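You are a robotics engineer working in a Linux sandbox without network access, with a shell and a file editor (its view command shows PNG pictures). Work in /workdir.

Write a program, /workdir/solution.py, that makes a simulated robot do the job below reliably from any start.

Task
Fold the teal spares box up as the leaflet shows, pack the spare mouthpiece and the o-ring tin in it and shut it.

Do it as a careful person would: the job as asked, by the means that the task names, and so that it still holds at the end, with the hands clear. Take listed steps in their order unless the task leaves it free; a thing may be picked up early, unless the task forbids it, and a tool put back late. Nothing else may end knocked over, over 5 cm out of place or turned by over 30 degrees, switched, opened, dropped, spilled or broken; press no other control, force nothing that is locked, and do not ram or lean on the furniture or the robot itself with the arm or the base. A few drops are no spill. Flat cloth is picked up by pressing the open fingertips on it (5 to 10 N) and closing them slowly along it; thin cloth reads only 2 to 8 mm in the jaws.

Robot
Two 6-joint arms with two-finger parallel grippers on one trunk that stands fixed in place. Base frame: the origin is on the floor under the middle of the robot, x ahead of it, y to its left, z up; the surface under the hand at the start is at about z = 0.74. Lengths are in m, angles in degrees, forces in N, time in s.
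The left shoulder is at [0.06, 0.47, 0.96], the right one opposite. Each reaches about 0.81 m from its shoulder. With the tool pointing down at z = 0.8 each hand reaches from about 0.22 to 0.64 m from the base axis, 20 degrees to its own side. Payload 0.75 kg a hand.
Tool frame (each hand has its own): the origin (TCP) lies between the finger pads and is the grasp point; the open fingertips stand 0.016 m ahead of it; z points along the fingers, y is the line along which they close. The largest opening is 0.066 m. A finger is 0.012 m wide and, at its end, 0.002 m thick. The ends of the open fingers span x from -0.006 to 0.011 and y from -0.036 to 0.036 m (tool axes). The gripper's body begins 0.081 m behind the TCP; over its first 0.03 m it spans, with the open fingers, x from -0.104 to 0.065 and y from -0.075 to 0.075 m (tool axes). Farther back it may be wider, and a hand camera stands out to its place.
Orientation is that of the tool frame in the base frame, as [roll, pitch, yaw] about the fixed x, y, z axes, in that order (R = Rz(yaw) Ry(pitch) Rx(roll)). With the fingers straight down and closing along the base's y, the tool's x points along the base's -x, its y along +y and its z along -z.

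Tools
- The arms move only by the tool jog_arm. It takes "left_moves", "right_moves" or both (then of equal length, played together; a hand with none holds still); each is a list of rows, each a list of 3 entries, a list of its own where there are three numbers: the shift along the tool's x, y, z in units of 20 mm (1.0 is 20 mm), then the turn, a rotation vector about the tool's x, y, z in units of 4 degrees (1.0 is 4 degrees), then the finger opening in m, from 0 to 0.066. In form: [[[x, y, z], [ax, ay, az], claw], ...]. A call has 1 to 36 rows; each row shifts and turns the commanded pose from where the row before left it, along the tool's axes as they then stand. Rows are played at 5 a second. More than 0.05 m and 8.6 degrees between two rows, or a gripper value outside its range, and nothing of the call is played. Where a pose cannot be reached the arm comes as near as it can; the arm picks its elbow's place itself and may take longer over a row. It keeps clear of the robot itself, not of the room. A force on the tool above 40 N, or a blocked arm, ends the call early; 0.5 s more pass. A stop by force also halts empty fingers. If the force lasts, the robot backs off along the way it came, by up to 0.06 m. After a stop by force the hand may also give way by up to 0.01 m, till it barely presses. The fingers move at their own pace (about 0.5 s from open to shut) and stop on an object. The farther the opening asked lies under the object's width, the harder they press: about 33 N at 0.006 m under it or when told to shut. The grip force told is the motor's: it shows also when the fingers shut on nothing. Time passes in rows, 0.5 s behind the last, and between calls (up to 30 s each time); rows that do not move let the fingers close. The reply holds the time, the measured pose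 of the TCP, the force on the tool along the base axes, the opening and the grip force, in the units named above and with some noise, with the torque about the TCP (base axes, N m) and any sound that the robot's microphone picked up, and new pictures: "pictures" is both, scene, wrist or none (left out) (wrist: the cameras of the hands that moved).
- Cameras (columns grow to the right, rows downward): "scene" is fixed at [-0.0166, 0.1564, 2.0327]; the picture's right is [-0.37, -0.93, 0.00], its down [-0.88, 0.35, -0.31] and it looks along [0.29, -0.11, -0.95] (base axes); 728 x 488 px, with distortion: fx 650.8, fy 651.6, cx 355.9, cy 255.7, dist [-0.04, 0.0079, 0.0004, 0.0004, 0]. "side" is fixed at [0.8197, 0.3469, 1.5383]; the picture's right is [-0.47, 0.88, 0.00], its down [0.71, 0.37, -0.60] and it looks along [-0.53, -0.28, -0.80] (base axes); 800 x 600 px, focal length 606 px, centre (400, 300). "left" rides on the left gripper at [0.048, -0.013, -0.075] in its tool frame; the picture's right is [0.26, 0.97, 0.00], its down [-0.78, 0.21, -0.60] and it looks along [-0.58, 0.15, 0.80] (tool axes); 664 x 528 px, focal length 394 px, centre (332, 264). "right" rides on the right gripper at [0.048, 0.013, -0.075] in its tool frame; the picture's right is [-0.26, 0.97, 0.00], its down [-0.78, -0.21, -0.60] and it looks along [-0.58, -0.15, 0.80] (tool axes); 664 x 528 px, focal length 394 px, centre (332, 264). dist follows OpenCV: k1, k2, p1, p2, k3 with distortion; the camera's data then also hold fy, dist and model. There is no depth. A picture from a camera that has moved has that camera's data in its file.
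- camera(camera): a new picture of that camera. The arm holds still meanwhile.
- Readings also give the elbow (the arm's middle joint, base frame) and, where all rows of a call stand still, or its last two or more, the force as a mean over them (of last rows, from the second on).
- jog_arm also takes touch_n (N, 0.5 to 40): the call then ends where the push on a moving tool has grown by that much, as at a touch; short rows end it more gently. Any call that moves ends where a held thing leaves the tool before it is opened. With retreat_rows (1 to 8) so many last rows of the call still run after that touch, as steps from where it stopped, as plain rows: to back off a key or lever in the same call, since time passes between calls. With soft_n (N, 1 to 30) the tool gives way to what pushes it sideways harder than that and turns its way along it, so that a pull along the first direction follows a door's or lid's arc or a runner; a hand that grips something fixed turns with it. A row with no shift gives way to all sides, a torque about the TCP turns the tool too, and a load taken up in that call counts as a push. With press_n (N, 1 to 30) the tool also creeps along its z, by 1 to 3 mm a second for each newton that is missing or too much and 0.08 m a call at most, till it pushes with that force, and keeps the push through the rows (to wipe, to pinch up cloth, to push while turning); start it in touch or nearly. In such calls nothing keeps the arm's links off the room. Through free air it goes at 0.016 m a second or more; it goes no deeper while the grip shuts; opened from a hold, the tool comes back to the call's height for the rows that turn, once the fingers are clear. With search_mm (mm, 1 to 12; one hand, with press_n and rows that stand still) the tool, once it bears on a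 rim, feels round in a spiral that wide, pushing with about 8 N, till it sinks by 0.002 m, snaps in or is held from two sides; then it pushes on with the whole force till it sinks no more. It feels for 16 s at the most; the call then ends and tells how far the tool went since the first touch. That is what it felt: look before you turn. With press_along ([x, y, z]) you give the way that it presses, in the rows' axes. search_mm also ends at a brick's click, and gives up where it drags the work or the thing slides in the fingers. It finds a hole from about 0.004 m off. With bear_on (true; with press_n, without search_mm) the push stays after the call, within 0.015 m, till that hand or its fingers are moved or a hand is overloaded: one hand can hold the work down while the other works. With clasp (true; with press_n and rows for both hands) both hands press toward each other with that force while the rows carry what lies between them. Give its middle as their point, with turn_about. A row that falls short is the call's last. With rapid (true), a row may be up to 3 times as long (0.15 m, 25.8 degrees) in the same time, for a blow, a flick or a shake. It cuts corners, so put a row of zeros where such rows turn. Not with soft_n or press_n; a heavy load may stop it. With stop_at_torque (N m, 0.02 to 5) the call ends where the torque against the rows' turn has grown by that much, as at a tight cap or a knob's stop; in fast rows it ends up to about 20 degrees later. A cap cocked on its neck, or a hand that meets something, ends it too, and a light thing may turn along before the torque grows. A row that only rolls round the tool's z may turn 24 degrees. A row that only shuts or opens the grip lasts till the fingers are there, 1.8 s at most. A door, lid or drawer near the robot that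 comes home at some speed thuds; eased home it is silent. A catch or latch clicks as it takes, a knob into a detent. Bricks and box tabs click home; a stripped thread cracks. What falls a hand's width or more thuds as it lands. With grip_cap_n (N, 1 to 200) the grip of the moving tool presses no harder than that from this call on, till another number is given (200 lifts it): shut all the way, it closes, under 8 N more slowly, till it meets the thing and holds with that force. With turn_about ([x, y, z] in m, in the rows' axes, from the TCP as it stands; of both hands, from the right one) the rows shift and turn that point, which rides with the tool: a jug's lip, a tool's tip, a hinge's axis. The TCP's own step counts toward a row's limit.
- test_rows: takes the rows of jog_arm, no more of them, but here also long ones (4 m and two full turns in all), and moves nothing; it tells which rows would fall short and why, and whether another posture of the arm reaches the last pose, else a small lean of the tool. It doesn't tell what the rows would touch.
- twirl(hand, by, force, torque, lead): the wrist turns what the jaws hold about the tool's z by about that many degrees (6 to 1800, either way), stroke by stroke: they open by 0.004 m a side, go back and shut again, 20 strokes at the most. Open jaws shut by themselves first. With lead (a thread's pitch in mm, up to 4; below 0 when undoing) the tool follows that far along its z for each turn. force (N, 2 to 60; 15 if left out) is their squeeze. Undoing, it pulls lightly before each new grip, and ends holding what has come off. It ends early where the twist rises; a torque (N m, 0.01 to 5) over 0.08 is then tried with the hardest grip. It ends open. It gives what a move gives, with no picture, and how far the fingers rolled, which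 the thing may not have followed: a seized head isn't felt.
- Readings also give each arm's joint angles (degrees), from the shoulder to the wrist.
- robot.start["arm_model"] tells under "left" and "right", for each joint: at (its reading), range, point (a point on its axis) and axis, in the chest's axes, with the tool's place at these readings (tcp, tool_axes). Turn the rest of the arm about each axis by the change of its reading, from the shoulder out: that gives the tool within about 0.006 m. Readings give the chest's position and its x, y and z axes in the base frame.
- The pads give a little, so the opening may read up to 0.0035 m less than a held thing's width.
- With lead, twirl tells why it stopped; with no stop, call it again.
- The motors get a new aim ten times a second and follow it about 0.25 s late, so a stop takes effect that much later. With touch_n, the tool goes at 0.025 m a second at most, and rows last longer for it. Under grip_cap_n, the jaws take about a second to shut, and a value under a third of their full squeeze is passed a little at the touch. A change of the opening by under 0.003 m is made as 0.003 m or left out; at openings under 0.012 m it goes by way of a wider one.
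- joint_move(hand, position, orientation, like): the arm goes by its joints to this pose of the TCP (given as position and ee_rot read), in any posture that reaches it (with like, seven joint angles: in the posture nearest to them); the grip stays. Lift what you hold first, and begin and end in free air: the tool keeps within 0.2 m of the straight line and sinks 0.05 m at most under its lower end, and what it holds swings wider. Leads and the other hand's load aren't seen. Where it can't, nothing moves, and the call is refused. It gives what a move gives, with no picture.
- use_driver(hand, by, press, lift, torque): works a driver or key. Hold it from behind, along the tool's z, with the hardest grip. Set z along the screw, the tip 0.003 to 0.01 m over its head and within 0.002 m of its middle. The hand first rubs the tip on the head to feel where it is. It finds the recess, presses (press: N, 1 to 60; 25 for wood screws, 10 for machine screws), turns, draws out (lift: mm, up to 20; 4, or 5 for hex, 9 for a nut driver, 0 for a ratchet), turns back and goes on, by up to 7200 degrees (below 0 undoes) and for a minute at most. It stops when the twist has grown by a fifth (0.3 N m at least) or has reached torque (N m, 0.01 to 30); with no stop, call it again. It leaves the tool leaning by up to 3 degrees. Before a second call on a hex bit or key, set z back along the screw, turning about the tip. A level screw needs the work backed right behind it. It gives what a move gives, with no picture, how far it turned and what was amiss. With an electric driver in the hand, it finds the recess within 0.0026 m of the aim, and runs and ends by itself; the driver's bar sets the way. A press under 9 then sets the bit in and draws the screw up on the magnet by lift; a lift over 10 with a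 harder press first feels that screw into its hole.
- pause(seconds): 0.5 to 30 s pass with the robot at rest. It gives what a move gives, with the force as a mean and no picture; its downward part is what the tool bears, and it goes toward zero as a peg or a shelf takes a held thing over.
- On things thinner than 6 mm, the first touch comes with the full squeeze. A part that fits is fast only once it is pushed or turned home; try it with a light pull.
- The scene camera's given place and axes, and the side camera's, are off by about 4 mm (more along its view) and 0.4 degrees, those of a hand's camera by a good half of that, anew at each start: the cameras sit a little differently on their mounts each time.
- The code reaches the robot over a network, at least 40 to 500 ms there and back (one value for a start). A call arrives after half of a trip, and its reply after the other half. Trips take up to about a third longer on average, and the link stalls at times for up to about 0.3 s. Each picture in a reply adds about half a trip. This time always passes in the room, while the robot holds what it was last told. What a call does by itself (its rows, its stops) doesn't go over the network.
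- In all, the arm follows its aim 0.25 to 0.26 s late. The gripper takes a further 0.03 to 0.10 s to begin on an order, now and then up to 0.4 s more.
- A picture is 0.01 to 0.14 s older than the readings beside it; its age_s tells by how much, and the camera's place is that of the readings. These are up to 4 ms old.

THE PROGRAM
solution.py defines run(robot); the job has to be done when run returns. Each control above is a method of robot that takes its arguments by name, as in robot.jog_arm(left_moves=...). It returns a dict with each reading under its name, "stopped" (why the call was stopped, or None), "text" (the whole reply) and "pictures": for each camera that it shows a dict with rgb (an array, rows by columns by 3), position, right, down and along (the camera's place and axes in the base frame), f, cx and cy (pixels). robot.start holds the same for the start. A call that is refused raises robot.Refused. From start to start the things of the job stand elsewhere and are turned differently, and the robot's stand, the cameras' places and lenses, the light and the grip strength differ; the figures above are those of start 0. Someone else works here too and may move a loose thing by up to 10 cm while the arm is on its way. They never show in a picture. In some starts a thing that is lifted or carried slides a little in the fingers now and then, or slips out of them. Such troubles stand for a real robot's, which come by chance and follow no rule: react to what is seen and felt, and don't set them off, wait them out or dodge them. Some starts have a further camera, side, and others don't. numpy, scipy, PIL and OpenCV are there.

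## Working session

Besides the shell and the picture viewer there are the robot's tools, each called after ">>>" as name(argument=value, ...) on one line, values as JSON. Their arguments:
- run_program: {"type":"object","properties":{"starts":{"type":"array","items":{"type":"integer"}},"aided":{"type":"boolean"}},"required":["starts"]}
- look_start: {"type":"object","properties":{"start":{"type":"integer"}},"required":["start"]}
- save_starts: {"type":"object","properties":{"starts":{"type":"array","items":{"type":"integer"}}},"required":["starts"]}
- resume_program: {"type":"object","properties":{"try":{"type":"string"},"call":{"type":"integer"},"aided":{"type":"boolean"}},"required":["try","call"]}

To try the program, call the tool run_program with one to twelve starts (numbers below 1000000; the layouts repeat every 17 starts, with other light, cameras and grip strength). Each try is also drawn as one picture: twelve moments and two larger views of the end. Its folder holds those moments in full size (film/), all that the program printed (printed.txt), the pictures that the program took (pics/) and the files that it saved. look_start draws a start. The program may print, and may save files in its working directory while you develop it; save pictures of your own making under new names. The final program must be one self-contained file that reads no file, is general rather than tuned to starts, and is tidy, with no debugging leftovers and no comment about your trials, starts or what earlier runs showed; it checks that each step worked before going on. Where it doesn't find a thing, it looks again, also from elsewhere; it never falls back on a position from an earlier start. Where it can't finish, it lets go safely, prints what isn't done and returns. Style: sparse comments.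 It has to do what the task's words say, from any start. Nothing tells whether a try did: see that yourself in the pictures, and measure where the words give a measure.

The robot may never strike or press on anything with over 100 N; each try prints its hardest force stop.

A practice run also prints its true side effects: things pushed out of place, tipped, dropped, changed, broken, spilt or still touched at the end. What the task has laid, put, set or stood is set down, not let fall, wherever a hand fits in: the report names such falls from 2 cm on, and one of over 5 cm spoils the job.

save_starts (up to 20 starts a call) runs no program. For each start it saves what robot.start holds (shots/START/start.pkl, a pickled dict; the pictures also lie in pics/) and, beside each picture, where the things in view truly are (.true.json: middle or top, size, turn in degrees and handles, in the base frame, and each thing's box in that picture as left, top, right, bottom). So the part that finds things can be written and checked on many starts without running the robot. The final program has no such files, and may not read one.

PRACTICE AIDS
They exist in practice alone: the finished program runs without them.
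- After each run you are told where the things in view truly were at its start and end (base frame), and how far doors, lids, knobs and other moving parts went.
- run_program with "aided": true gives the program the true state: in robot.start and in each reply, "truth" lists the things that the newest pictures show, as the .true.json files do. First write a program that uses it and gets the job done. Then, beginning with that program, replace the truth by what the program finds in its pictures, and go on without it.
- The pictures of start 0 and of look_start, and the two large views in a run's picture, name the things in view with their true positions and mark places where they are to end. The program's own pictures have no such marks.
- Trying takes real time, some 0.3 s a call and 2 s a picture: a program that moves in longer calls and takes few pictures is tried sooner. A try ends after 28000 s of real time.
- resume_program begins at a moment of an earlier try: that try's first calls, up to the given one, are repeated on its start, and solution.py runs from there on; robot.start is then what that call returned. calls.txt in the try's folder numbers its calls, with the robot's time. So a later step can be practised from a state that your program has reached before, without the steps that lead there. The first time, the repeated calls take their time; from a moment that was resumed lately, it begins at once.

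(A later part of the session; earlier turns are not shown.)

```bash
cd /workdir && cat src/e_job.py
```

```text
# ---------------------------------------------------------------- the job

HOME = np.array([345.0, -10.0, 0.0])
LID_DOWN, LID_UP = HOME - [0, 30, 0], HOME + [0, 40, 0]
FRONT_GRIP = tip([8, -57.3, 34], turn(Y, -45) @ aim(90, 91, 90), push=-6 * Z)
ITEMS = ('mouthpiece', 'tin')


def rising(angle):
    return np.array([0.0, cos(angle), sin(angle)])


def level_tip(side, d, w, inward=0.0, up=0.0, dip=83, gap=0.0, finger=1):
    """A fingertip (1: the lower, -1: the upper) with its edge along u, d toward that hand's side of the box."""
    return tip([0, side * d, w], aim(-90 * side, dip, -90 * side), gap, side * finger, push=(0, -side * inward, up))


def side_tip(s, d, w, inward=0.0, up=0.0, gap=OPEN):
    """The corner of the outer fingertip, d toward a side wall."""
    R = turn(Y, 7 * s) @ aim(-90 * s, 50)
    return tip([s * d, s * 40, w], R, gap, 1, CORNER, (-s * inward, 0, up))


def swept(at, hinge, radius, angle, inward, along, **more):
    """The fingertip on an arc round a hinge; it pushes toward the hinge and along the arc."""
    c, s = cos(angle), sin(angle)
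    return at(hinge + radius * c, radius * s - 0.8, inward * c + along * s, along * c - inward * s, **more)


def pressing(u, v, heading, dip=50, against=(0, 0)):
    return tip([u, v, CARD - 1], aim(heading, dip), across=CORNER, push=(*against, -13))


def overbend(angle, wanted, usual):
    """Card springs back, so a fold is taken beyond its aim; farther if the usual amount just fell short."""
    return usual + 1.2 * (wanted - angle) * (angle > wanted - 14)


def flap_grip(back, lid, flap, gap=0.0, depth=18, off=0):
    return on('flap', tip([0, 271.7 - depth, off], aim(-90, 0, -90), gap), back=back, lid=lid, flap=flap)


def flap_grips(start, end):
    return [flap_grip(*angles) for angles in np.linspace(start, end, 2 + int(max(abs(np.subtract(end, start))) / 7))]


class Job(Bench):
    def __init__(self, robot):
        super().__init__(robot)
        self.pressed, self.gripping, self.taken = 0, False, 30.0

    def until(self, what, done, act, outcomes=(), tries=3):
        """Repeats an action until the pictures show that it has worked."""
        for _ in range(tries):
            if done():
                return
            try:
                self.look(*act(), 'scene', outcomes=[{}, *outcomes])
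            except Failed as trouble:
                print('%s: %s' % (what, trouble))
                self.let_go()
                self.gripping = False
                self.look_round(self.watch, self.stand_back, self.overlook, outcomes=[*outcomes, {}])
        if not done():
            raise Failed('could not ' + what)

    def lies_at(self, place, within=12):
        return (abs(self.box.place - place) < within * np.array([1, 1, 5 / 12])).all()

    def begin(self):
        self.look_round(self.stand_back, self.overlook, span=180)
        self.items = {item: self.spot(item, 'scene') for item in ITEMS}
        self.survey(2)

    def clear_way(self):
        """Sets the two spares aside if they lie where the blank or the hands will go."""
        for item, x in zip(ITEMS, (390, 330)):
            seen = self.spot(item, 'scene')
            if seen is not None:
                self.items[item] = seen

            def aside():
                return self.items.get(item) is not None and not -262 < self.items[item][1] < 300

            def move_it():
                hand = self.pick(item)
                goal = self.arms[hand].goal
                place = [x, 325 if hand == 'left' else -278, goal.p[2] - 0.5]
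                self.carry(item, hand, goal._replace(p=np.array(place)), 45)
                return hand,

            self.until('set the %s aside' % item, aside, move_it, tries=4)

    def drag(self, target):
        """Slides the open blank under two fingertips."""
        def stage():
            self.watch()
            start = self.box.place
            change = (target - start) / max(1, abs(target[2] - start[2]) / 60)
            ways = {}
            for hand, arm in self.arms.items():
                offset = np.clip(370 - start[0], -40, 40) * X + turn(Z, -change[2] / 2) @ Y * 80 * arm.side
                points = [turn(Z, t * change[2]) @ offset + np.r_[(start + t * change)[:2], TABLE + CARD - 1]
                          for t in np.linspace(0, 1, 2 + int(max(abs(change) / [6, 6, 2])))]
                pushes = [-6 * Z] + [3.5 * unit(b - a) - 6 * Z for a, b in zip(points, points[1:])]
                ways[hand] = [tip(p, aim(-90 * arm.side, 62), across=CORNER, push=f) for p, f in zip(points, pushes)]
            self.swing(**{h: shifted(way[0], 85 * Z) for h, way in ways.items()})
            self.check('scene')
            self.move(**{h: shifted(way[0], 5 * Z) for h, way in ways.items()})
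            self.move(8, **{h: [shifted(way[0], 0), way[0]] for h, way in ways.items()})
            self.move(**ways)
            lags = {h: (way[-1].p - self.arms[h].here().p) * [1, 1, 0] for h, way in ways.items()}
            self.move(4, **{h: way[-1]._replace(p=way[-1].p + np.clip(lags[h], -15, 15)) for h, way in ways.items()})
            self.box.moved_to(start + change, 8.0)
            self.watch()
            return HANDS

        self.until('slide the blank into reach', lambda: self.lies_at(target), stage, tries=5)

    def pry(self, hand, at, edge, *lifts):
        """Lands a fingertip beside a flat edge, slides it against it and lifts the edge by friction.

        Each lift but the last is held for a while; the gap that it leaves lets the fingertip in farther."""
        for lift in lifts:
            self.go(**{hand: [at(edge + 9, 15), at(edge + 5.5, 3)]})
            self.go(2, 2, **{hand: [at(edge + 4.5, 0), at(edge + 4.5, -0.5, 0, -5)]})
            self.go(2, 2, **{hand: [at(edge, -0.5, 5, -5), at(edge, -0.5, 7.5, -5)]})
            self.go(6, **{hand: lift})
            if lift is not lifts[-1]:
                self.wait(8)
                self.go(3, **{hand: [lift[-2], shifted(lift[-3], 0)]})

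    def fold_side(self, s, place):
        """A side wall has to lean inward a little; else its ear gives way when the front wall is rolled over it."""
        (hand, other), name = HANDS[::s], named('side', s)
        at, hold = partial(side_tip, s), pressing(-39 * s, 38 * s, 90 * s, 53, (4 * s, 0))

        def get_ready(d, w):
            self.drag(place)
            self.approach(**{hand: at(d, w), other: shifted(hold, 30 * Z)})
            self.hold_down(other, hold)

        def lift_edge():
            get_ready(145, 40)
            self.pry(hand, at, 135, [swept(at, 81, 54, a, 4.5, 1 + a / 20) for a in range(0, 33, 4)])
            self.go(**{hand: [at(135, 34), at(147, 34)]})
            self.rise(other, height=50)
            return hand,

        def fold():
            angle = self.box[name]
            top = min(overbend(angle, 91, 147), 156)
            way = [swept(at, 81, 42, a, 0, 2, gap=np.interp(a, [80, 110], [OPEN, 35])) for a in np.linspace(84, top, 7)]
            if angle < 45:
                get_ready(145, 40)
                self.go(**{hand: [at(143, 10), at(141, 2)]})
                way[:0] = [at(139, -0.5), at(132, -0.5, 2)] + [at(79 + 54 * cos(a), 54 * sin(a) - 11, 2, 1.5)
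                                                                for a in range(22, 71, 12)]
            else:
                get_ready(115, 85)
                way[:0] = [at(115, 42)]
            self.go(**{hand: way})
            self.wait(10)
            self.go(**{hand: [swept(at, 81, 42, 115, 0, 0, gap=45), at(81, 42), at(105, 42), at(105, 85)]})
            self.watch()
            return HANDS

        self.until('lift a side wall', lambda: self.box[name] > 2.5, lift_edge, [{name: 8}], tries=8)
        self.until('fold a side wall', lambda: self.box[name] > 87.5, fold,
                   [{name: a, named('front ear', s): -12, named('back ear', s): -12} for a in (25, 55, 90)], tries=5)

    def fold_ear(self, s, end):
        (hand, other), name = HANDS[::end], named('back ear' if end > 0 else 'front ear', s)
        hold = pressing(0, -140 * end, 90 * end)

        def grip(a, gap=0.0, w=37):
            lean = 37 * cos(min(self.box[named('side', s)], 91))
            return from_above([s * (81 + lean - 31 * sin(a)), end * (57.2 + 31 * cos(a)), w], s * end * (a - 90), gap)

        def fold():
            self.drag(HOME)
            self.approach(**{hand: grip(max(self.box[name], -6), 42, 85), other: shifted(hold, 30 * Z)})
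            angle = max(self.box[name], -6)
            top = overbend(angle, 88, 150)
            self.hold_down(other, hold)
            self.go(**{hand: [grip(angle, 42, 65), grip(angle, 42)]})
            self.grip(hand, 0)
            self.go(**{hand: [grip(a) for a in np.linspace(angle, top, 15)]})
            self.wait(8)
            self.go(**{hand: [grip(a) for a in np.linspace(top, 88, 7)]})
            self.grip(hand, 30)
            self.watch()
            return HANDS

        self.until('fold an ear', lambda: self.box[name] > 83, fold, [{name: 45}, {name: 86}], tries=4)

    def fold_front(self):
        at, hold = partial(level_tip, -1), pressing(0, 47, -90, 48)
        edge = partial(at, gap=OPEN)
        closed = {'front': 90, 'top': 90, 'inner': 90}

        def lift_edge():
            self.drag(HOME)
            self.approach(right=edge(182, 50), left=shifted(hold, 80 * Z))
            self.hold_down('left', hold._replace(push=hold.push - 4 * Y))
            lift = [swept(edge, 116, 55.5, a, 4, 0.6 + a / 60) for a in range(0, 56, 5)]
            self.pry('right', edge, 171.5, lift[:6], lift)
            self.go(right=[edge(165, 52), edge(200, 60)])
            self.rise('left')
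            return 'right',

        def roll():
            self.drag(HOME)
            self.approach(right=at(190, 50, dip=48), left=shifted(hold, 80 * Z))
            self.hold_down('left', hold)
            if self.box['front'] < 25:
                self.go(right=at(180, 4, dip=48))
                self.go(10, right=[at(d, w, dip=dip) for d, w, dip in (
                    (165, 3, 48), (158, 26, 44), (146, 48, 40), (128, 70, 38), (100, 85, 38), (75, 90, 38))])
                self.go(right=at(120, 75, dip=38))
            self.go(right=at(150, 40, dip=38))
            self.go(10, right=[at(125, 28, dip=37), at(100, 30, dip=35), at(82, 36.5, 1, 0.5, 32),
                               at(74, 40, 2, 0.5, 30), at(66, 42, 2.5, 0, 30)])
            self.go(rows=3, right=at(71, 42, 2, 0, 28, 28))
            # The lower finger backs the front wall. The upper one rolls the inner wall over, from the crease
            # outward, so that the first of the two creases bends first.
            self.go(6, 3, right=[at(*row, finger=-1) for row in (
                (48, 68, 3, -1, 32, 30), (37, 64, 3, -2, 47, 35), (28, 54, 2, -3, 67, 37),
                (25, 39, 1, -3, 84, 37), (31, 23, 0, -3, 93, 32), (40, 13, -1, -3, 97, 25))])
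            self.wait(6)
            self.go(rows=8, right=at(59, 15, 0, -1, 97))
            self.grip('right', 0)
            for force in (12, 17, 21, 24, 27):
                if self.clicks < 2:
                    self.go(rows=3, right=at(59, 15, 0, -force, 97))
            self.go(right=at(59, 14, 0, -3, 97))
            self.grip('right', 26)
            self.go(right=at(70, 90, dip=90, gap=26), left=[pressing(0, 49, -90, 45)._replace(push=0 * Z),
                                                           shifted(hold, [0, 15, 90])])
            self.watch()
            return HANDS

        def press_home():
            top = from_above([0, -56, 55.5], 90, 0)
            self.approach(right=shifted(top, 35 * Z))
            self.go(right=shifted(top, 4 * Z))
            for force in (6, 15, 22)[:2 + (self.clicks < 2)]:
                self.go(3, 3, right=top._replace(push=-force * Z))
            self.watch()
            self.pressed += 1
            return HANDS

        def latch():
            if self.box['front'] > 84:
                return press_home()
            self.clicks = self.pressed = 0
            return roll()

        self.clear_way()
        self.until('lift the front wall', lambda: sum(self.box[h] for h in closed) > 8, lift_edge,
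                   [{'front': 0, 'top': 10, 'inner': 8}], tries=8)
        self.until('latch the front wall', lambda: self.box['front'] > 84 and self.pressed > (self.clicks < 2), latch,
                   [{'front': 30, 'top': 11, 'inner': 8}, {'front': 50, 'top': 50, 'inner': 55}, closed],
                   tries=8)
        self.box.lock({**closed, **{named(part, s): 90 for part in ('side', 'front ear') for s in (1, -1)}})

    def slide(self, target, **poses):
        """The right hand takes the box by its front wall and slides it; the left may go along."""
        if not self.gripping:
            self.approach(right=shifted(FRONT_GRIP, 55 * Z, 30))
            self.go(right=shifted(FRONT_GRIP, 0, 30))
            self.gripping = 3 < self.grip('right', 0) < 12
            if not self.gripping:
                raise Failed('the front wall was missed')
        if not self.lies_at(target):
            poses['right'] = FRONT_GRIP._replace(push=-Z)
            self.move(**{h: [self.world(p, place) for place in np.linspace(self.box.place, target, 10)]
                         for h, p in poses.items()})
            self.box.moved_to(target)
        self.go(right=FRONT_GRIP)

    def lid_angles(self):
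        return [self.box[h] for h in ('back', 'lid', 'flap')]

    def pinch_flap(self):
        self.approach(left=flap_grip(*self.lid_angles(), 44, -35))
        self.go(left=[flap_grip(*self.lid_angles(), 44, depth) for depth in (-15, 18)])
        self.grip('left', 0)
        return self.lid_angles()

    def leave_flap(self, *angles):
        self.grip('left', 36)
        self.go(left=flap_grip(*angles, 36, -30))
        return 'left',

    def get_under_lid(self):
        at = partial(level_tip, 1, gap=50)
        self.slide(LID_DOWN)
        self.approach(left=at(282, 60))
        if flap_grip(*self.lid_angles(), depth=-16).p[2] > 8:
            self.go(left=[at(284, 30, dip=54), at(278, 1.5, dip=54)])
            self.go(6, left=[at(262, 1.5, dip=54), at(255, 12, dip=47), at(250, 32, dip=36), at(246, 53, dip=28)])
        else:
            lift = [swept(at, 113.7, r, a, push, 1, dip=dip) for a, r, push, dip in (
                (1, 158, 4, 83), (2, 158, 4, 83), (3, 158, 4, 82), (4, 157.5, 4, 80), (7, 157, 4, 70), (10, 156, 4, 57),
                (13, 155, 4, 45), (16, 153, 3, 37), (19, 149, 1.5, 31), (22, 143, 0, 28))]
            self.pry('left', at, 271.7, [swept(at, 113.7, 158, a, 4, 1) for a in range(1, 12, 2)], lift)
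        self.look('left', 'scene', outcomes=[{}, {'back': 12, 'lid': 10, 'flap': 4}])
        if self.box['back'] + self.box['lid'] < 14:
            self.go(left=at(284, 58, dip=50))
            return None
        self.go(6, left=flap_grip(12, 10, 8, 30, off=13))
        self.go(rows=4, left=flap_grip(12, 10, 8))
        return 12, 10, 8

    def raise_back(self):
        self.slide(self.box.place)
        angles = self.pinch_flap() if self.box['back'] + self.box['lid'] > 25 else self.get_under_lid()
        if angles is None:
            return 'left',
        self.go(left=flap_grips(angles, (50, 18, 0)))
        self.slide(LID_UP, left=flap_grip(50, 18, 0))
        self.go(left=flap_grips((50, 18, 0), (84, 25, -10)))
        self.wait(6)
        self.go(left=flap_grips((84, 25, -10), (54, 60, 0)))
        self.wait(6)
        self.go(left=flap_grips((54, 60, 0), (50, 28, 0)))
        return self.leave_flap(50, 28, 0)

    def stand_lid(self):
        self.until('raise the back wall', lambda: self.box['back'] > 30 and sum(self.lid_angles()[:2]) > 60,
                   self.raise_back, [{'back': 20, 'lid': 5, 'flap': 0}, {'back': 45, 'lid': 25, 'flap': 0}], tries=8)

    def fold_wing(self, s):
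        name = named('wing', s)

        def grip(a, gap=0.0, out=0):
            pose = tip([s * 115.5, 191.7, 0], aim(-90 - 15 * s, 0, -90 * s), gap)
            return on(name, shifted(pose, -out * pose.R[:, 2]), back=self.box['back'], lid=self.box['lid'], **{name: a})

        def fold():
            self.stand_lid()
            self.slide(LID_UP)
            self.approach(left=grip(self.box[name], 44, 95))
            angle = self.box[name]
            top = overbend(angle, 88, 153)
            self.go(left=[grip(angle, 44, 70), grip(angle, 44)])
            self.grip('left', 0)
            self.go(left=[grip(a) for a in np.linspace(angle, top, 16)])
            self.wait(8)
            self.go(left=[grip(a) for a in np.linspace(top, 95, 7)])
            self.grip('left', 26)
            self.go(left=[grip(95, 26, 95), shifted(grip(95, 44, 95), [0, 70, 15])])
            return 'left',

        self.until('fold a wing', lambda: self.box[name] > 83, fold, [{name: 45}, {name: 88}], tries=4)

    def fold_flap(self):
        """The flap is creased only so far that it still presses on the front wall and keeps the lid shut."""
        self.slide(LID_UP)
        angles = self.pinch_flap()
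        top = overbend(angles[2], 58, 108)
        self.go(left=flap_grips(angles, (20, 9, top)))
        self.wait(7)
        self.go(left=flap_grips((20, 9, top), (54, 12, 60)))
        self.wait(2)
        self.go(left=flap_grips((54, 12, 60), (40, 15, 62)))
        return self.leave_flap(40, 15, 62)

    def fold_lid(self):
        self.clear_way()
        self.stand_lid()
        for s in (1, -1):
            self.fold_wing(s)
        self.until('fold the flap', lambda: self.box['flap'] > 50, self.fold_flap,
                   [{'back': 32, 'lid': 22, 'flap': a} for a in (30, 60)])
        self.move(left=shifted(self.arms['left'].goal, 30 * Z))
        self.bring_home()

    def bring_home(self):
        def slide_it():
            self.slide(HOME)
            self.go(right=shifted(FRONT_GRIP, 0))
            self.grip('right', 30)
            self.gripping = False
            self.watch()
            return HANDS

        self.until('slide the box into reach', lambda: self.lies_at(HOME, 25) and not self.gripping, slide_it)

    def in_box(self, item):
        """The item's u and v; infinite if it has been lost from sight."""
        if self.items.get(item) is None:
            return np.full(2, np.inf)
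        return (turn(Z, -self.box.place[2]) @ (self.items[item] - self.box.place))[:2]

    def nudge(self, item):
        """Slides a thing that has fallen against a wall away from it; the jaws close along that wall."""
        u, v = self.in_box(item)
        if abs(u) - 52 > -24 - v:
            pose, shift = from_above([np.clip(u, -62, 62), np.clip(v, -7, 10), 9], 0, 56), -np.sign(u) * 25 * X
        else:
            pose, shift = from_above([np.clip(u, -32, 32), max(v, -37), 9], 90, 56), 28 * Y
        self.fly(right=shifted(pose, 70 * Z))
        self.go(6, right=pose)
        width = self.grip('right', 0, 12)
        self.go(4, right=[shifted(pose, way, 0) for way in (3 * Z, 3 * Z + shift, shift)])
        self.grip('right', min(width + 8, 56))
        self.rise('right')
        self.box.moved_to(self.box.place, 10.0)

    def pack(self, item):
        def inside():
            return (abs(self.in_box(item)) < [81, 50]).all()

        def clear():
            """Out of the way of the wings and the flap."""
            u, v = self.in_box(item)
            return abs(u) < 52 and v > -24

        def look_in():
            self.rise('right')
            self.fly(right=from_above([0, -45, 160], 90, OPEN))
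            self.items[item] = self.spot(item, 'right', self.box.place)

        def put_in():
            self.watch()
            self.check(*HANDS)
            self.bring_home()
            if self.items.get(item) is None:
                look_in()
                if inside():
                    return 'right',
                self.watch()
            u = -np.copysign(np.clip(58 - abs(self.taken), 30, 48), self.taken)
            pose = from_above([u, 3, CARD + 3], 0, 0)
            hand = self.pick(item)
            self.carry(item, hand, self.world(pose), 210 if hand == 'left' else 90)
            return hand,

        def make_room():
            self.watch()
            look_in()
            if inside() and not clear():
                self.nudge(item)
                look_in()
            return 'right',

        self.until('pack the ' + item, inside, put_in, tries=6)
        try:
            self.until('move the %s off the wall' % item, clear, make_room, tries=4)
        except Failed as trouble:
            print('Going on: %s.' % trouble)
        self.taken = np.nan_to_num(self.in_box(item)[0], posinf=-30.0)
        self.rise('left', height=215)

    def shut(self):
        """The left hand rolls the lid forward; the right steadies the box and steers the flap in."""
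        hinge = np.array([0, 59.7, CARD / 2])

        def lid_tips(back, lid, on_lid=0.0, on_back=0.0):
            # The fingers stay high enough for the gripper's body to clear the table.
            radius = max(40, (54 - 54 * sin(back)) / sin(min(back + lid, 90)))
            upper = hinge + 54 * rising(back) + radius * rising(back + lid) + 1.2 * rising(back + lid - 90)
            span = upper - hinge - [0, 1.2, 41]
            dip, gap = max(np.degrees(np.arctan2(-span[1], span[2])), 22), np.linalg.norm(span)
            if back < 90:
                dip, gap = 22, np.clip(upper[2] - 38, 0, 50)
            return tip(upper, aim(-90, dip, -90), gap, -1, push=on_lid * rising(back + lid + 90) - on_back * Y)

        def right_tips(v, w, push=0 * Z):
            return tip([0, v, w], aim(90, 38), 50, push=push)

        def on_flap(lid, flap, push=0.0, radius=24, off=0):
            point = hinge + 54 * Z + 111.8 * rising(90 + lid) + radius * rising(90 + lid + flap)
            return right_tips(*(point + (2 + off) * rising(lid + flap))[1:], push * rising(180 + lid + flap))

        self.watch()
        if self.box['back'] + self.box['lid'] < 120:
            self.bring_home()
        self.fly(right=right_tips(-110, 100), left=shifted(lid_tips(*self.lid_angles()[:2]), [0, 135, 70]))
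        self.check(*HANDS)
        back, lid, flap = self.lid_angles()
        start = shifted(lid_tips(back, lid), 25 * Y)
        self.go(right=[right_tips(-80, 44), right_tips(-62.5, 44)], left=[shifted(start, 60 * Y), start])
        self.go(left=[lid_tips(*row) for row in np.linspace((back, lid, 0), (90, 34, 1.5), 9)],
                right=right_tips(-62.5, 44, 1.5 * Y))
        self.go(left=[lid_tips(90, a, 2, 2) for a in range(36, 57, 5)], right=right_tips(-62.5, 44, 3 * Y))
        self.go(left=lid_tips(90, 56, 2), right=[right_tips(-95, 50), right_tips(-100, 95), on_flap(56, flap, off=10)])
        self.go(left=lid_tips(90, 56, 1.5, 2), right=[on_flap(56, a, (a - flap) / 13) for a in np.linspace(flap, 104, 7)])
        tuck = [(60, 105, 3.4, 24), (64, 105, 3.4, 24), (68, 104, 3.4, 23), (72, 102, 3.4, 22), (75, 100, 3.2, 21)]
        self.go(rows=2, left=[lid_tips(90, row[0], 4, 2) for row in tuck], right=[on_flap(*row) for row in tuck])
        self.go(left=lid_tips(90, 76, 4), right=[right_tips(-75, 74), right_tips(-80, 44), right_tips(-62.5, 44)])
        self.go(left=[lid_tips(90, a, 4, 2) for a in (79, 83, 87, 90)] + [lid_tips(90, 90, 8, 2)],
                right=right_tips(-62.5, 44, 2 * Y))
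        self.wait(8)
        self.go(left=[shifted(lid_tips(90, 90), shift) for shift in (0, [0, 10, 8], [0, 40, 70])],
                right=[right_tips(-62.5, 44), right_tips(-70, 44), right_tips(-110, 90)])
        self.watch()
        self.wait(5)
        return HANDS

    def steps(self):
        def sides():
            # Turned like this, the blank leaves room for a hand beside either side wall.
            place = np.array([np.clip(self.box.place[0], 338, 375), -15, 25])
            self.drag(place)
            self.survey()
            for s in (1, -1):
                self.fold_side(s, place)

        def ears():
            for end in (-1, 1):
                for s in (1, -1):
                    self.fold_ear(s, end)

        def shut():
            self.until('shut the lid', lambda: self.box['back'] + self.box['lid'] > 172, self.shut,
                       [{'back': 55, 'lid': 50, 'flap': 62}, {'back': 80, 'lid': 75, 'flap': 85},
                        {'back': 89, 'lid': 91, 'flap': 88}], tries=4)

        return [('find the box', self.begin), ('make room', self.clear_way), ('fold the side walls', sides),
                ('fold the ears', ears), ('latch the front wall', self.fold_front),
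                ('fold the back wall, wings and flap', self.fold_lid),
                *(('pack the ' + item, partial(self.pack, item)) for item in ITEMS), ('shut the lid', shut)]


def run(robot):
    job = Job(robot)
    steps = job.steps()
    try:
        while steps:
            steps[0][1]()
            del steps[0]
        print('The box is folded, packed and shut.')
    except (Failed, robot.Refused) as trouble:
        print('Stopped: %s. Not done: %s.' % (trouble, '; '.join(what for what, _ in steps)))
        try:
            job.let_go()
        except (Failed, robot.Refused) as trouble:
            print('The hands could not be taken clear: %s.' % trouble)
```

```bash
cd /workdir && cat src/b_box.py src/c_see.py
```

```text
# ---------------------------------------------------------------- the box
# Box frame: u across the box, v toward the lid, w up from the table. Names end in the sign of u.

CARD = 1.6
Panel = namedtuple('Panel', 'parent pivot axis outline')


def make_panels():
    def strip(near, v0, far, v1):
        return [(-near, v0), (near, v0), (far, v1), (-far, v1)]

    flat = {'base': (None, (0, 0), X, strip(81, -59.6, 81, 59.6)),
            'front': ('base', (0, -59.6), -X, strip(79.4, -59.6, 79.4, -113.7)),
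            'top': ('front', (0, -113.7), -X, strip(78.6, -113.7, 78.6, -118.3)),
            'inner': ('top', (0, -118.3), -X, strip(78.6, -118.3, 75.7, -171.5)),
            'back': ('base', (0, 59.6), X, strip(79.4, 59.6, 79.4, 113.7)),
            'lid': ('back', (0, 113.7), X, strip(77.5, 113.7, 77.5, 225.5)),
            'flap': ('lid', (0, 225.5), X, strip(73, 225.5, 61.4, 271.7))}
    outlines = {'side': [(81, -58), (135, -58), (135, 58), (81, 58)],
                'front ear': [(82.5, -57.2), (133.5, -57.2), (133.5, -97.5), (123.5, -117.8), (82.5, -117.8)],
                'back ear': [(82.5, 57.2), (133.5, 57.2), (133.5, 95.4), (123.5, 115.4), (82.5, 115.4)],
                'wing': [(77.5, 118), (87.9, 120.2), (100.4, 130), (112.9, 147.3), (124.3, 169.4),
                         (124.3, 202), (77.5, 220.7)]}
    for s in (1, -1):
        hinges = {'side': ('base', (81 * s, 0), -s * Y), 'front ear': (named('side', s), (0, -57.2), -X),
                  'back ear': (named('side', s), (0, 57.2), X), 'wing': ('lid', (77.5 * s, 0), -s * Y)}
        for part, hinge in hinges.items():
            flat[named(part, s)] = hinge + ([(s * u, v) for u, v in outlines[part]],)
    panels = {}
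    for name, (parent, pivot, axis, outline) in flat.items():
        outline = np.array(outline, float)
        if cv2.contourArea(outline.astype(np.float32), oriented=True) < 0:
            outline = outline[::-1]
        panels[name] = Panel(parent, np.r_[pivot, 0.0], axis, np.c_[outline, np.zeros(len(outline))])
    return panels


def named(part, s):
    return part + ('+' if s > 0 else '-')


def spin(vector):
    return cv2.Rodrigues(np.radians(np.asarray(vector, float)))[0]


PANELS = make_panels()
HINGES = list(PANELS)[1:]
SHAPE = 3 + len(HINGES)


def placements(shape):
    """Each panel's rotation and shift, from the box's x, y, yaw and hinge angles."""
    placed = {'base': (spin(Z * shape[2]), np.array([shape[0], shape[1], TABLE + CARD / 2]))}
    for name, angle in zip(HINGES, shape[3:]):
        panel = PANELS[name]
        R, t = placed[panel.parent]
        fold = spin(panel.axis * angle)
        placed[name] = R @ fold, t + R @ (panel.pivot - fold @ panel.pivot)
    return np.array([R for R, _ in placed.values()]), np.array([t for _, t in placed.values()])


def first_hit(placed, origin, rays):
    """How far along each ray the box is met; inf where it is missed."""
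    depth = np.full((len(PANELS), len(rays)), np.inf)
    for i, (panel, R, t) in enumerate(zip(PANELS.values(), *placed)):
        o, d = (origin - t) @ R, rays @ R
        s = -o[2] / np.where(abs(d[:, 2]) < 1e-9, 1e-9, d[:, 2])
        at = o + s[:, None] * d
        inward = np.cross(Z, np.roll(panel.outline, -1, 0) - panel.outline)
        inside = (at @ inward.T >= (inward * panel.outline).sum(1)).all(1) & (s > 0)
        depth[i, inside] = s[inside]
    return depth.min(0)


def rim_points(spacing=4.0):
    """Points along all outlines: their panel, place, direction and whether the card is cut there."""
    owner, points, ways = [], [], []
    for i, panel in enumerate(PANELS.values()):
        for a, b in zip(panel.outline, np.roll(panel.outline, -1, 0)):
            n = int(np.linalg.norm(b - a) / spacing)
            for point in np.linspace(a, b, 2 * n + 1)[1::2]:
                on_tab = point[1] < -171 and 25 < abs(point[0]) < 65
                if not on_tab:
                    owner.append(i), points.append(point), ways.append(unit(b - a))
    beyond = np.array(points) + 2 * np.cross(ways, Z) - Z
    cut = np.isinf(first_hit(placements(np.zeros(SHAPE)), Z * (TABLE + CARD / 2 + 1), beyond))
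    return np.array(owner), np.array(points), np.array(ways), cut


RIM_OWNER, RIM, RIM_WAY, RIM_CUT = rim_points()


def on(panel, pose, **angles):
    """A pose given on the flat blank, carried along with its panel."""
    R, t = (m[list(PANELS).index(panel)] for m in placements([0, 0, 0] + [angles.get(h, 0) for h in HINGES]))
    return Pose(R @ pose.p + t - TABLE * Z, R @ pose.R, pose.gap, R @ pose.push)


# ---------------------------------------------------------------- seeing

FINGER = np.array([[-14.0, 36.1, -20], [-1.7, 33, 16], [8.7, 33, 16], [15.8, 49, -20]])
HOUSING = np.array([-80.0, 0.0, -105.0])  # A light-coloured part on top of each hand that may hide an edge.
# An estimate with, for each panel, the counts of edge points that bear it out and that don't.
Fit = namedtuple('Fit', 'x cov agree disagree')


def table_grid(low, high, step, height=0.0):
    xs, ys = (np.arange(a, b, step) for a, b in zip(low, high))
    return np.stack(np.broadcast_arrays(xs[:, None], ys, TABLE + height), -1)


def nudged(camera, change):
    return camera[0] + camera[1] @ change[:3], camera[1] @ spin(change[3:])


class Picture:
    def __init__(self, name, data):
        self.name = name
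        self.position = 1000 * np.array(data['position'])
        self.axes = Rotation.from_matrix(np.c_[data['right'], data['down'], data['along']]).as_matrix()
        self.K = np.array([[data['f'], 0, data['cx']], [0, data.get('fy', data['f']), data['cy']], [0, 0, 1.0]])
        self.dist = np.array(data.get('dist', np.zeros(5)), float)
        colour = np.array(data['rgb'], np.float32)
        self.red, green, blue = np.moveaxis(colour, 2, 0)
        self.tint = green + blue - 2 * self.red
        self.teal = self.tint / (green + blue + 40)
        self.orange = np.minimum(self.red - green, self.red - blue - 20) / (self.red + 20)
        self.light = colour.max(2)
        self.dark = 0.2 * np.percentile(self.light, 85) + 10

    def project(self, camera, points):
        q = (points - camera[0]) @ camera[1]
        x, y = (q[..., i] / np.maximum(q[..., 2], 1.0) for i in (0, 1))
        k1, k2, p1, p2, k3 = self.dist
        r2 = np.minimum(x * x + y * y, 2.0)
        k = 1 + r2 * (k1 + r2 * (k2 + r2 * k3))
        x, y = x * k + 2 * p1 * x * y + p2 * (r2 + 2 * x * x), y * k + p1 * (r2 + 2 * y * y) + 2 * p2 * x * y
        return np.stack([x, y], -1) * np.diag(self.K)[:2] + self.K[:2, 2]

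    def across(self, camera, points, ways):
        """The points' pixels and the normals of the lines through them."""
        pixels = self.project(camera, points)
        way = self.project(camera, points + 0.1 * ways) - pixels
        return pixels, np.c_[way[:, 1], -way[:, 0]] / (np.linalg.norm(way, axis=1)[:, None] + 1e-9)

    def rays(self, camera, pixels):
        flat = cv2.undistortPoints(np.asarray(pixels, float).reshape(-1, 1, 2), self.K, self.dist)[:, 0]
        return np.c_[flat, np.ones(len(flat))] @ camera[1].T

    @staticmethod
    def sample(plane, pixels):
        return map_coordinates(plane, [pixels[..., 1] - 0.5, pixels[..., 0] - 0.5], order=1, cval=np.nan)

    def scan(self, pixels, normals, reach, *planes):
        steps = np.arange(-np.ceil(reach) - 4, np.ceil(reach) + 4.1, 0.5)
        line = pixels[:, None] + steps[None, :, None] * normals[:, None]
        beside = normals[:, None, ::-1] * [2, -2]
        return steps, *(sum(self.sample(plane, line + k * beside) for k in (-1, 0, 1)) / 3 for plane in planes)

    @staticmethod
    def centre(steps, weight, best):
        """The weighted middle of the 6 px around each line's best step."""
        window = best[:, None] + np.arange(2, 14)
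        weight = np.clip(np.nan_to_num(np.take_along_axis(weight, window, 1)), 0, None) ** 2
        return (weight * steps[window]).sum(1) / (weight.sum(1) + 1e-9)

    def box_edges(self, pixels, normals, band, reach):
        """How far along each normal the teal ends or, where a band's width is given, a brown cut edge crosses it."""
        zoom = np.maximum(band / 3, 1)
        steps, teal, light, tint = self.scan(pixels, normals * zoom[:, None], reach.max(), self.teal, self.light, self.tint)
        before, at, after = teal[:, 2:-14], teal[:, 8:-8], np.maximum(teal[:, 14:-2], teal[:, 16:])
        rim = (before - np.maximum(after, 0)) * (light[:, 16:] > 1.8 * self.dark) * (after < 0.15)
        flanks = np.minimum(teal[:, :-16], teal[:, 16:])
        cut = 1.5 * (flanks - at) * (flanks > 0.2)
        strength = np.nan_to_num(np.where(band[:, None] > 0, cut, rim)) * (light[:, 2:-14] > 0.7 * self.dark)
        far = abs(steps[8:-8]) * (zoom / reach)[:, None]
        strength[far > 1] = 0
        best = (strength * (1 - 0.3 * far)).argmax(1)
        floor = np.take_along_axis(teal, best[:, None] + [0, 16], 1).min(1)[:, None]
        offset = np.where(band > 0, self.centre(steps, floor - teal, best), self.centre(steps + 0.25, -np.diff(tint), best))
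        middle = len(steps) // 2
        visible = ((teal > 0.2) | (light > 2.2 * self.dark))[:, [middle - 8, middle + 8]].all(1)
        return offset * zoom, strength.max(1) > 0.2, visible & ((band == 0) | (band > 2))

    def mount_error(self, mount):
        """How a hand's camera sits off its mount, from the outlines of the open fingers; None if they don't show."""
        points, ways = np.array([(a + t * (b - a), s * unit(b - a)) for s in (1, -1)
                                 for a, b in zip(FINGER[:-1] * [1, s, 1], FINGER[1:] * [1, s, 1])
                                 for t in np.linspace(0.2, 0.85, 8)]).transpose(1, 0, 2)
        change = np.zeros(6)
        for reach in (28, 12, 5, 3):
            pixels, normals = self.across(nudged(mount, change), points, ways)
            steps, light = self.scan(pixels, normals, reach, self.light)
            rise = np.nan_to_num((light[:, 12:-4] - light[:, 4:-12]) / (light[:, 4:-12] + 30))
            found = rise.max(1) > 0.5
            edges = pixels + self.centre(steps + 0.25, np.diff(light), rise.argmax(1))[:, None] * normals

            def misses(change):
                miss = ((self.project(nudged(mount, change), points) - edges) * normals).sum(1)
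                return np.r_[miss * found, change / [4, 4, 4, 0.4, 0.4, 0.4]]

            change = least_squares(misses, change, loss='soft_l1').x
        return change if (abs(misses(change)[:-6][found]) < 1).sum() > 0.75 * len(points) else None

    def find_mouthpiece(self, camera, low, high):
        """The orange lump's middle and the heading of its line of symmetry, toward the narrow end."""
        grid = table_grid(low, high, 1.0, 10.0)
        mask = np.nan_to_num(self.sample(self.orange, self.project(camera, grid))) > 0.25
        count, labels, stats, middles = cv2.connectedComponentsWithStats(mask.astype(np.uint8))
        lumps = [i for i in range(1, count) if 600 < stats[i, 4] < 2400 and max(stats[i, 2:4]) < 70]
        if not lumps:
            return None
        lump = max(lumps, key=lambda i: stats[i, 4])
        middle, cells = middles[lump][::-1], np.argwhere(labels == lump)

        def symmetry(heading):
            normal = np.array([-sin(heading), cos(heading)])
            mirrored = cells - 2 * np.outer((cells - middle) @ normal, normal)
            return map_coordinates((labels == lump) * 1.0, mirrored.T, order=1).sum()

        heading = max(range(-90, 90, 4), key=symmetry)
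        along, across = ((cells - middle) @ turn(Z, heading)[:2, :2]).T
        return np.r_[grid[0, 0, :2] + middle, heading + 180 * (along @ across ** 2 > 0)]

    def find_tin(self, camera, low, high):
        """The middle of a light disc of the tin's size."""
        grid = table_grid(low, high, 1.0, 17.0)
        view = self.sample(self.red, self.project(camera, grid))
        slope = np.nan_to_num(np.gradient(cv2.GaussianBlur(np.log(view + 20), (0, 0), 1.0)))
        slope /= np.hypot(*slope) + 0.012
        score = 0
        for angle in range(0, 360, 10):
            outward = np.array([cos(angle), sin(angle)])
            fit = abs(np.tensordot(outward, slope, 1)) - abs(np.tensordot(outward[::-1] * [-1, 1], slope, 1))
            score = score + np.roll(fit, -np.round(22.3 * outward).astype(int), (0, 1)) / 36
        score *= cv2.blur((view > 2.2 * self.dark).astype(np.float32), (31, 31)) > 0.75
        best = np.unravel_index(score.argmax(), score.shape)
        return np.r_[grid[best][:2], 0] if score[best] > 0.5 else None


class Tracker:
    """One Gaussian estimate of the box's place and hinges and of the errors of the arms and cameras."""

    def __init__(self, motion):
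        self.arms = motion.arms
        spread = [5.0, 5.0, 2.0] + [0.3] * len(HINGES)
        self.errors, self.mounts, self.carried = {}, {}, {}
        for hand, arm in self.arms.items():
            self.errors[hand] = slice(len(spread), len(spread) + 12)
            spread += [1.0, 0.7, 0.7, 3.0, 3.0, 3.0] + [2.5] * 3 + [4.0] * 3
            start = Picture(hand, motion.robot.start['pictures'][hand])
            self.carried[hand] = (start.position - arm.read.p) @ arm.read.R, arm.read.R.T @ start.axes
        for name in HANDS + ('scene',):
            self.mounts[name] = slice(len(spread), len(spread) + 6)
            spread += [0.3, 0.3, 0.3, 0.1, 0.1, 0.1] if name in HANDS else [3.0, 3.0, 5.0, 0.4, 0.4, 0.4]
        self.x, self.cov = np.zeros(len(spread)), np.diag(np.square(spread))
        self.unfitted, self.locked = set(HANDS), {'top'}
        for hand, arm in self.arms.items():
            arm.error = self.x[self.errors[hand]]
            self.fit_mount(Picture(hand, motion.robot.start['pictures'][hand]))

    def fit_mount(self, picture):
        if picture.name in self.unfitted and self.arms[picture.name].read.gap > OPEN - 1:
            change = picture.mount_error(self.carried[picture.name])
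            if change is not None:
                self.x[self.mounts[picture.name]] = change
                self.unfitted.remove(picture.name)

    def __getitem__(self, hinge):
        return self.x[3 + HINGES.index(hinge)]

    @property
    def place(self):
        return self.x[:3].copy()

    def set(self, index, value, spread):
        self.x[index] = value
        self.cov[index, :] = self.cov[:, index] = 0
        self.cov[index, index] = spread ** 2

    def expect(self, angles, spread=8.0):
        for hinge, angle in angles.items():
            self.set(3 + HINGES.index(hinge), angle, spread)

    def lock(self, angles):
        self.expect(angles, 0.5)
        self.locked.update(angles)

    def moved_to(self, place, spread=5.0):
        for index, value in enumerate(place):
            self.set(index, value, spread * (1, 1, 0.4)[index])

    def age(self):
        drift = np.zeros(len(self.x))
        drift[3:SHAPE] = [0.75 * (h not in self.locked) for h in HINGES]
        for errors in self.errors.values():
            drift[errors] = [0.02] * 3 + [0.1] * 3 + [0.05] * 3 + [0.2] * 3
        self.cov += np.diag(drift ** 2)

    def camera(self, picture, x=None):
        x = self.x if x is None else x
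        p, R = picture.position, picture.axes
        if picture.name in HANDS:
            arm, (offset, axes) = self.arms[picture.name], self.carried[picture.name]
            p, R = arm.true_pose(arm.inverse(p - R @ axes.T @ offset, R @ axes.T), x[self.errors[picture.name]])
            p, R = p + R @ offset, R @ axes
        return nudged((p, R), x[self.mounts[picture.name]])

    def search(self, pictures, span):
        """Puts the box where its shape covers most teal and least else."""
        step, half = 4.0, 76
        grid = table_grid((STAND, -600), (750, 600), step)
        views = []
        for picture in pictures:
            camera = self.camera(picture)
            teal, light = (picture.sample(plane, picture.project(camera, grid))
                           for plane in (picture.teal, picture.light))
            views.append((camera[0], np.where(teal > 0.2, 1, -1 * (light > 2.2 * picture.dark)).astype(np.float32)))
        best, middle = (-np.inf, None), np.r_[self.x[:2], TABLE]
        for yaw in self.x[2] + np.arange(-span, span, 3):
            placed, score = placements(np.r_[middle[:2], yaw, self.x[3:SHAPE]]), 0
            for eye, evidence in views:
                mask = np.zeros((2 * half + 1,) * 2, np.float32)
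                for panel, R, t in zip(PANELS.values(), *placed):
                    rays = panel.outline @ R.T + t - eye
                    shadow = eye + rays * (TABLE - eye[2]) / np.minimum(rays[:, 2:], -20) - middle
                    cv2.fillConvexPoly(mask, np.round(shadow[:, 1::-1] / step + half).astype(np.int32), 1)
                kernel = 2 * mask - cv2.dilate(mask, np.ones((9, 9)))
                score = score + cv2.filter2D(evidence, -1, kernel, borderType=cv2.BORDER_CONSTANT)
            cell = np.unravel_index(score.argmax(), score.shape)
            best = max(best, (score[cell], (*grid[cell][:2], yaw)))
        self.moved_to(best[1])

    def edges(self, picture, camera, shape):
        """The rim points that should show: against the background or, as cut edges, against the box itself."""
        placed = placements(shape)
        R, t = (m[RIM_OWNER] for m in placed)
        points, ways = np.einsum('nij,nj->ni', R, RIM) + t, np.einsum('nij,nj->ni', R, RIM_WAY)
        pixels, normals = picture.across(camera, points, ways)
        depth = np.maximum((points - camera[0]) @ camera[1][:, 2], 1)
        scale = np.maximum(picture.K[0, 0] / depth, 1.0)
        hits = np.array([first_hit(placed, camera[0], picture.rays(camera, pixels + k * scale[:, None] * normals))
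                         for k in (-5.4, -3, -0.9, 0.9, 3, 5.4)])
        covered = np.isfinite(hits)
        normals[covered[3]] *= -1
        rim = (covered[1:3].all(0) & ~covered[3:].any(0)) | (covered[3:5].all(0) & ~covered[:3].any(0))
        face = R[:, :, 2] * CARD / 2
        band = abs(((picture.project(camera, points + face) - pixels) * normals).sum(1)) * 2
        inner = RIM_CUT & covered[1:5].all(0) & (hits[2:4].min(0) > depth - 3) & (hits[2:4].max(0) > depth + 8)
        inner &= (band > 1.2) & ((np.cross(ways, face) * (camera[0] - points)).sum(1) > 0)
        facing = (R[:, :, 2] * (camera[0] - points)).sum(1)
        rim &= (abs(facing) * 50 * picture.K[0, 0] > 8 * depth ** 2) | (band > 2)
        keep = (rim | inner) & (depth > 25) & (points[:, 0] > STAND)
        keep &= (abs(pixels / picture.red.shape[::-1] - 0.5) < 0.49).all(1)
        sight = (points - camera[0]) / np.linalg.norm(points - camera[0], axis=1)[:, None]
        for arm in self.arms.values():
            housing = arm.read.p + arm.read.R @ HOUSING - camera[0]
            keep &= (np.linalg.norm(np.cross(sight, housing), axis=1) > 40) | (sight @ housing < 0)
        toward = (np.sign(facing) * rim)[:, None]
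        pixels = picture.project(camera, points + toward * face)
        return [a[keep] for a in (RIM_OWNER, RIM + toward * Z * CARD / 2, pixels, normals, band * inner, scale)]

    def linearise(self, picture, z):
        """The edges, and how they move with the estimate and with this picture's own wobble (the last six of z)."""
        def view(z):
            return nudged(self.camera(picture, z), z[-6:])

        def points(z):
            R, t = placements(z[:SHAPE])
            return np.einsum('nij,nj->ni', R[owner], local) + t[owner]

        camera, index, eps = view(z), np.arange(len(z)), 0.01
        owner, local, pixels, normals, band, scale = self.edges(picture, camera, z[:SHAPE])
        J, world = np.zeros((len(owner), len(z))), points(z)
        here = picture.project(camera, world)
        for i in np.r_[:SHAPE, index[self.errors.get(picture.name, slice(0))], index[self.mounts[picture.name]],
                       index[-6:]]:
            other = z + eps * (index == i)
            there = picture.project(camera, points(other)) if i < SHAPE else picture.project(view(other), world)
            J[:, i] = ((there - here) * normals).sum(1) / eps
        return owner, pixels, normals, band, scale, J

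    def fit(self, pictures):
        n = len(self.x)
        wobbles = np.concatenate([[0.5] * 3 + [0.15] * 3 if p.name in HANDS else [0.2] * 3 + [0.02] * 3
                                  for p in pictures])
        prior = np.diag(np.r_[np.zeros(n), wobbles ** 2])
        prior[:n, :n] = self.cov
        stiffness, mean = np.linalg.inv(prior), np.r_[self.x, np.zeros(len(wobbles))]
        z = mean.copy()
        for limit in (60, 40, 25, 15, 10, 6, 4, 3):
            parts = [(np.zeros((0, len(z))), [], [], [], np.zeros(0, int), np.zeros(0, bool), np.zeros(0, bool))]
            for k, picture in enumerate(pictures):
                own = np.r_[:n, n + 6 * k:n + 6 * k + 6]
                owner, pixels, normals, band, scale, J = self.linearise(picture, z[own])
                if len(J):
                    spread = np.sqrt(((J @ prior[np.ix_(own, own)]) * J).sum(1))
                    reach = np.maximum(np.clip(3 * spread + 2, 3, limit), 1.2 * scale)
                    miss, found, visible = picture.box_edges(pixels, normals, band, reach)
                    parts.append((J @ np.eye(len(z))[own], miss, reach, scale, owner, found, visible))
            J, miss, reach, scale, owner, found, visible = map(np.concatenate, zip(*parts))
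            step, noise = np.zeros(len(z)), np.maximum(reach / 4, 0.8)
            for _ in range(4):
                weight = found / (noise ** 2 + (miss - J @ step) ** 2) * noise / (noise + abs(miss - J @ step) / 2)
                total = stiffness + (J.T * weight) @ J
                step = np.linalg.solve(total, J.T @ (weight * miss) + stiffness @ (mean - z))
            z += step
        agree = found & (abs(miss - J @ step) < np.maximum(1.5, 0.75 * scale))
        counts = (np.bincount(owner[chosen], minlength=len(PANELS)) for chosen in (agree, visible & ~agree))
        return Fit(z[:n], np.linalg.inv(total)[:n, :n], *counts)

    def supposing(self, pictures, angles, shift):
        """The fit if the hinges stand near these angles and the box has slid by about that much."""
        x, cov = self.x.copy(), self.cov.copy()
        self.cov[:3, :3] += np.diag(np.square([shift, shift, shift / 2]))
        self.expect(angles)
        fit = self.fit(pictures)
        self.x[:], self.cov = x, cov
        return fit

    def update(self, pictures, outcomes=()):
        """Keeps the outcome (hinge angles) that fits best, with the box moved as little as need be.

        The last outcome is the likeliest; another has to fit clearly better."""
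        for picture in pictures:
            self.fit_mount(picture)
        self.age()
        trials = []
        for shift, handicap in ((1.0, 0), (4.0, 8), (15.0, 16)):
            for angles in outcomes or [{}]:
                fit = self.supposing(pictures, angles, shift)
                likely = 8 if outcomes and angles is outcomes[-1] else 0
                trials.append((fit.agree.sum() - fit.disagree.sum() + likely - handicap, fit, angles, shift))
            _, best, angles, shift = max(trials, key=lambda trial: trial[0])
            if best.disagree.sum() < 0.2 * best.agree.sum():
                break
        for i, hinge in enumerate(HINGES, 1):
            if outcomes and hinge not in self.locked and best.disagree[i] > max(best.agree[i], 10):
                for other in [{**angles, hinge: best.x[2 + i] + change} for change in (-36, -18, 18, 36)]:
                    fit = self.supposing(pictures, other, shift)
                    if fit.agree.sum() > best.agree.sum() + 12 and fit.disagree.sum() < best.disagree.sum():
                        best, angles = fit, other
        if best.agree.sum() < max(20, 2 * best.disagree.sum()):
            return False
        self.x[:], self.cov = best.x, best.cov
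        for arm in self.arms.values():
            arm.goal = Pose(*arm.true_pose(arm.joints), *arm.goal[2:])
        return True
```

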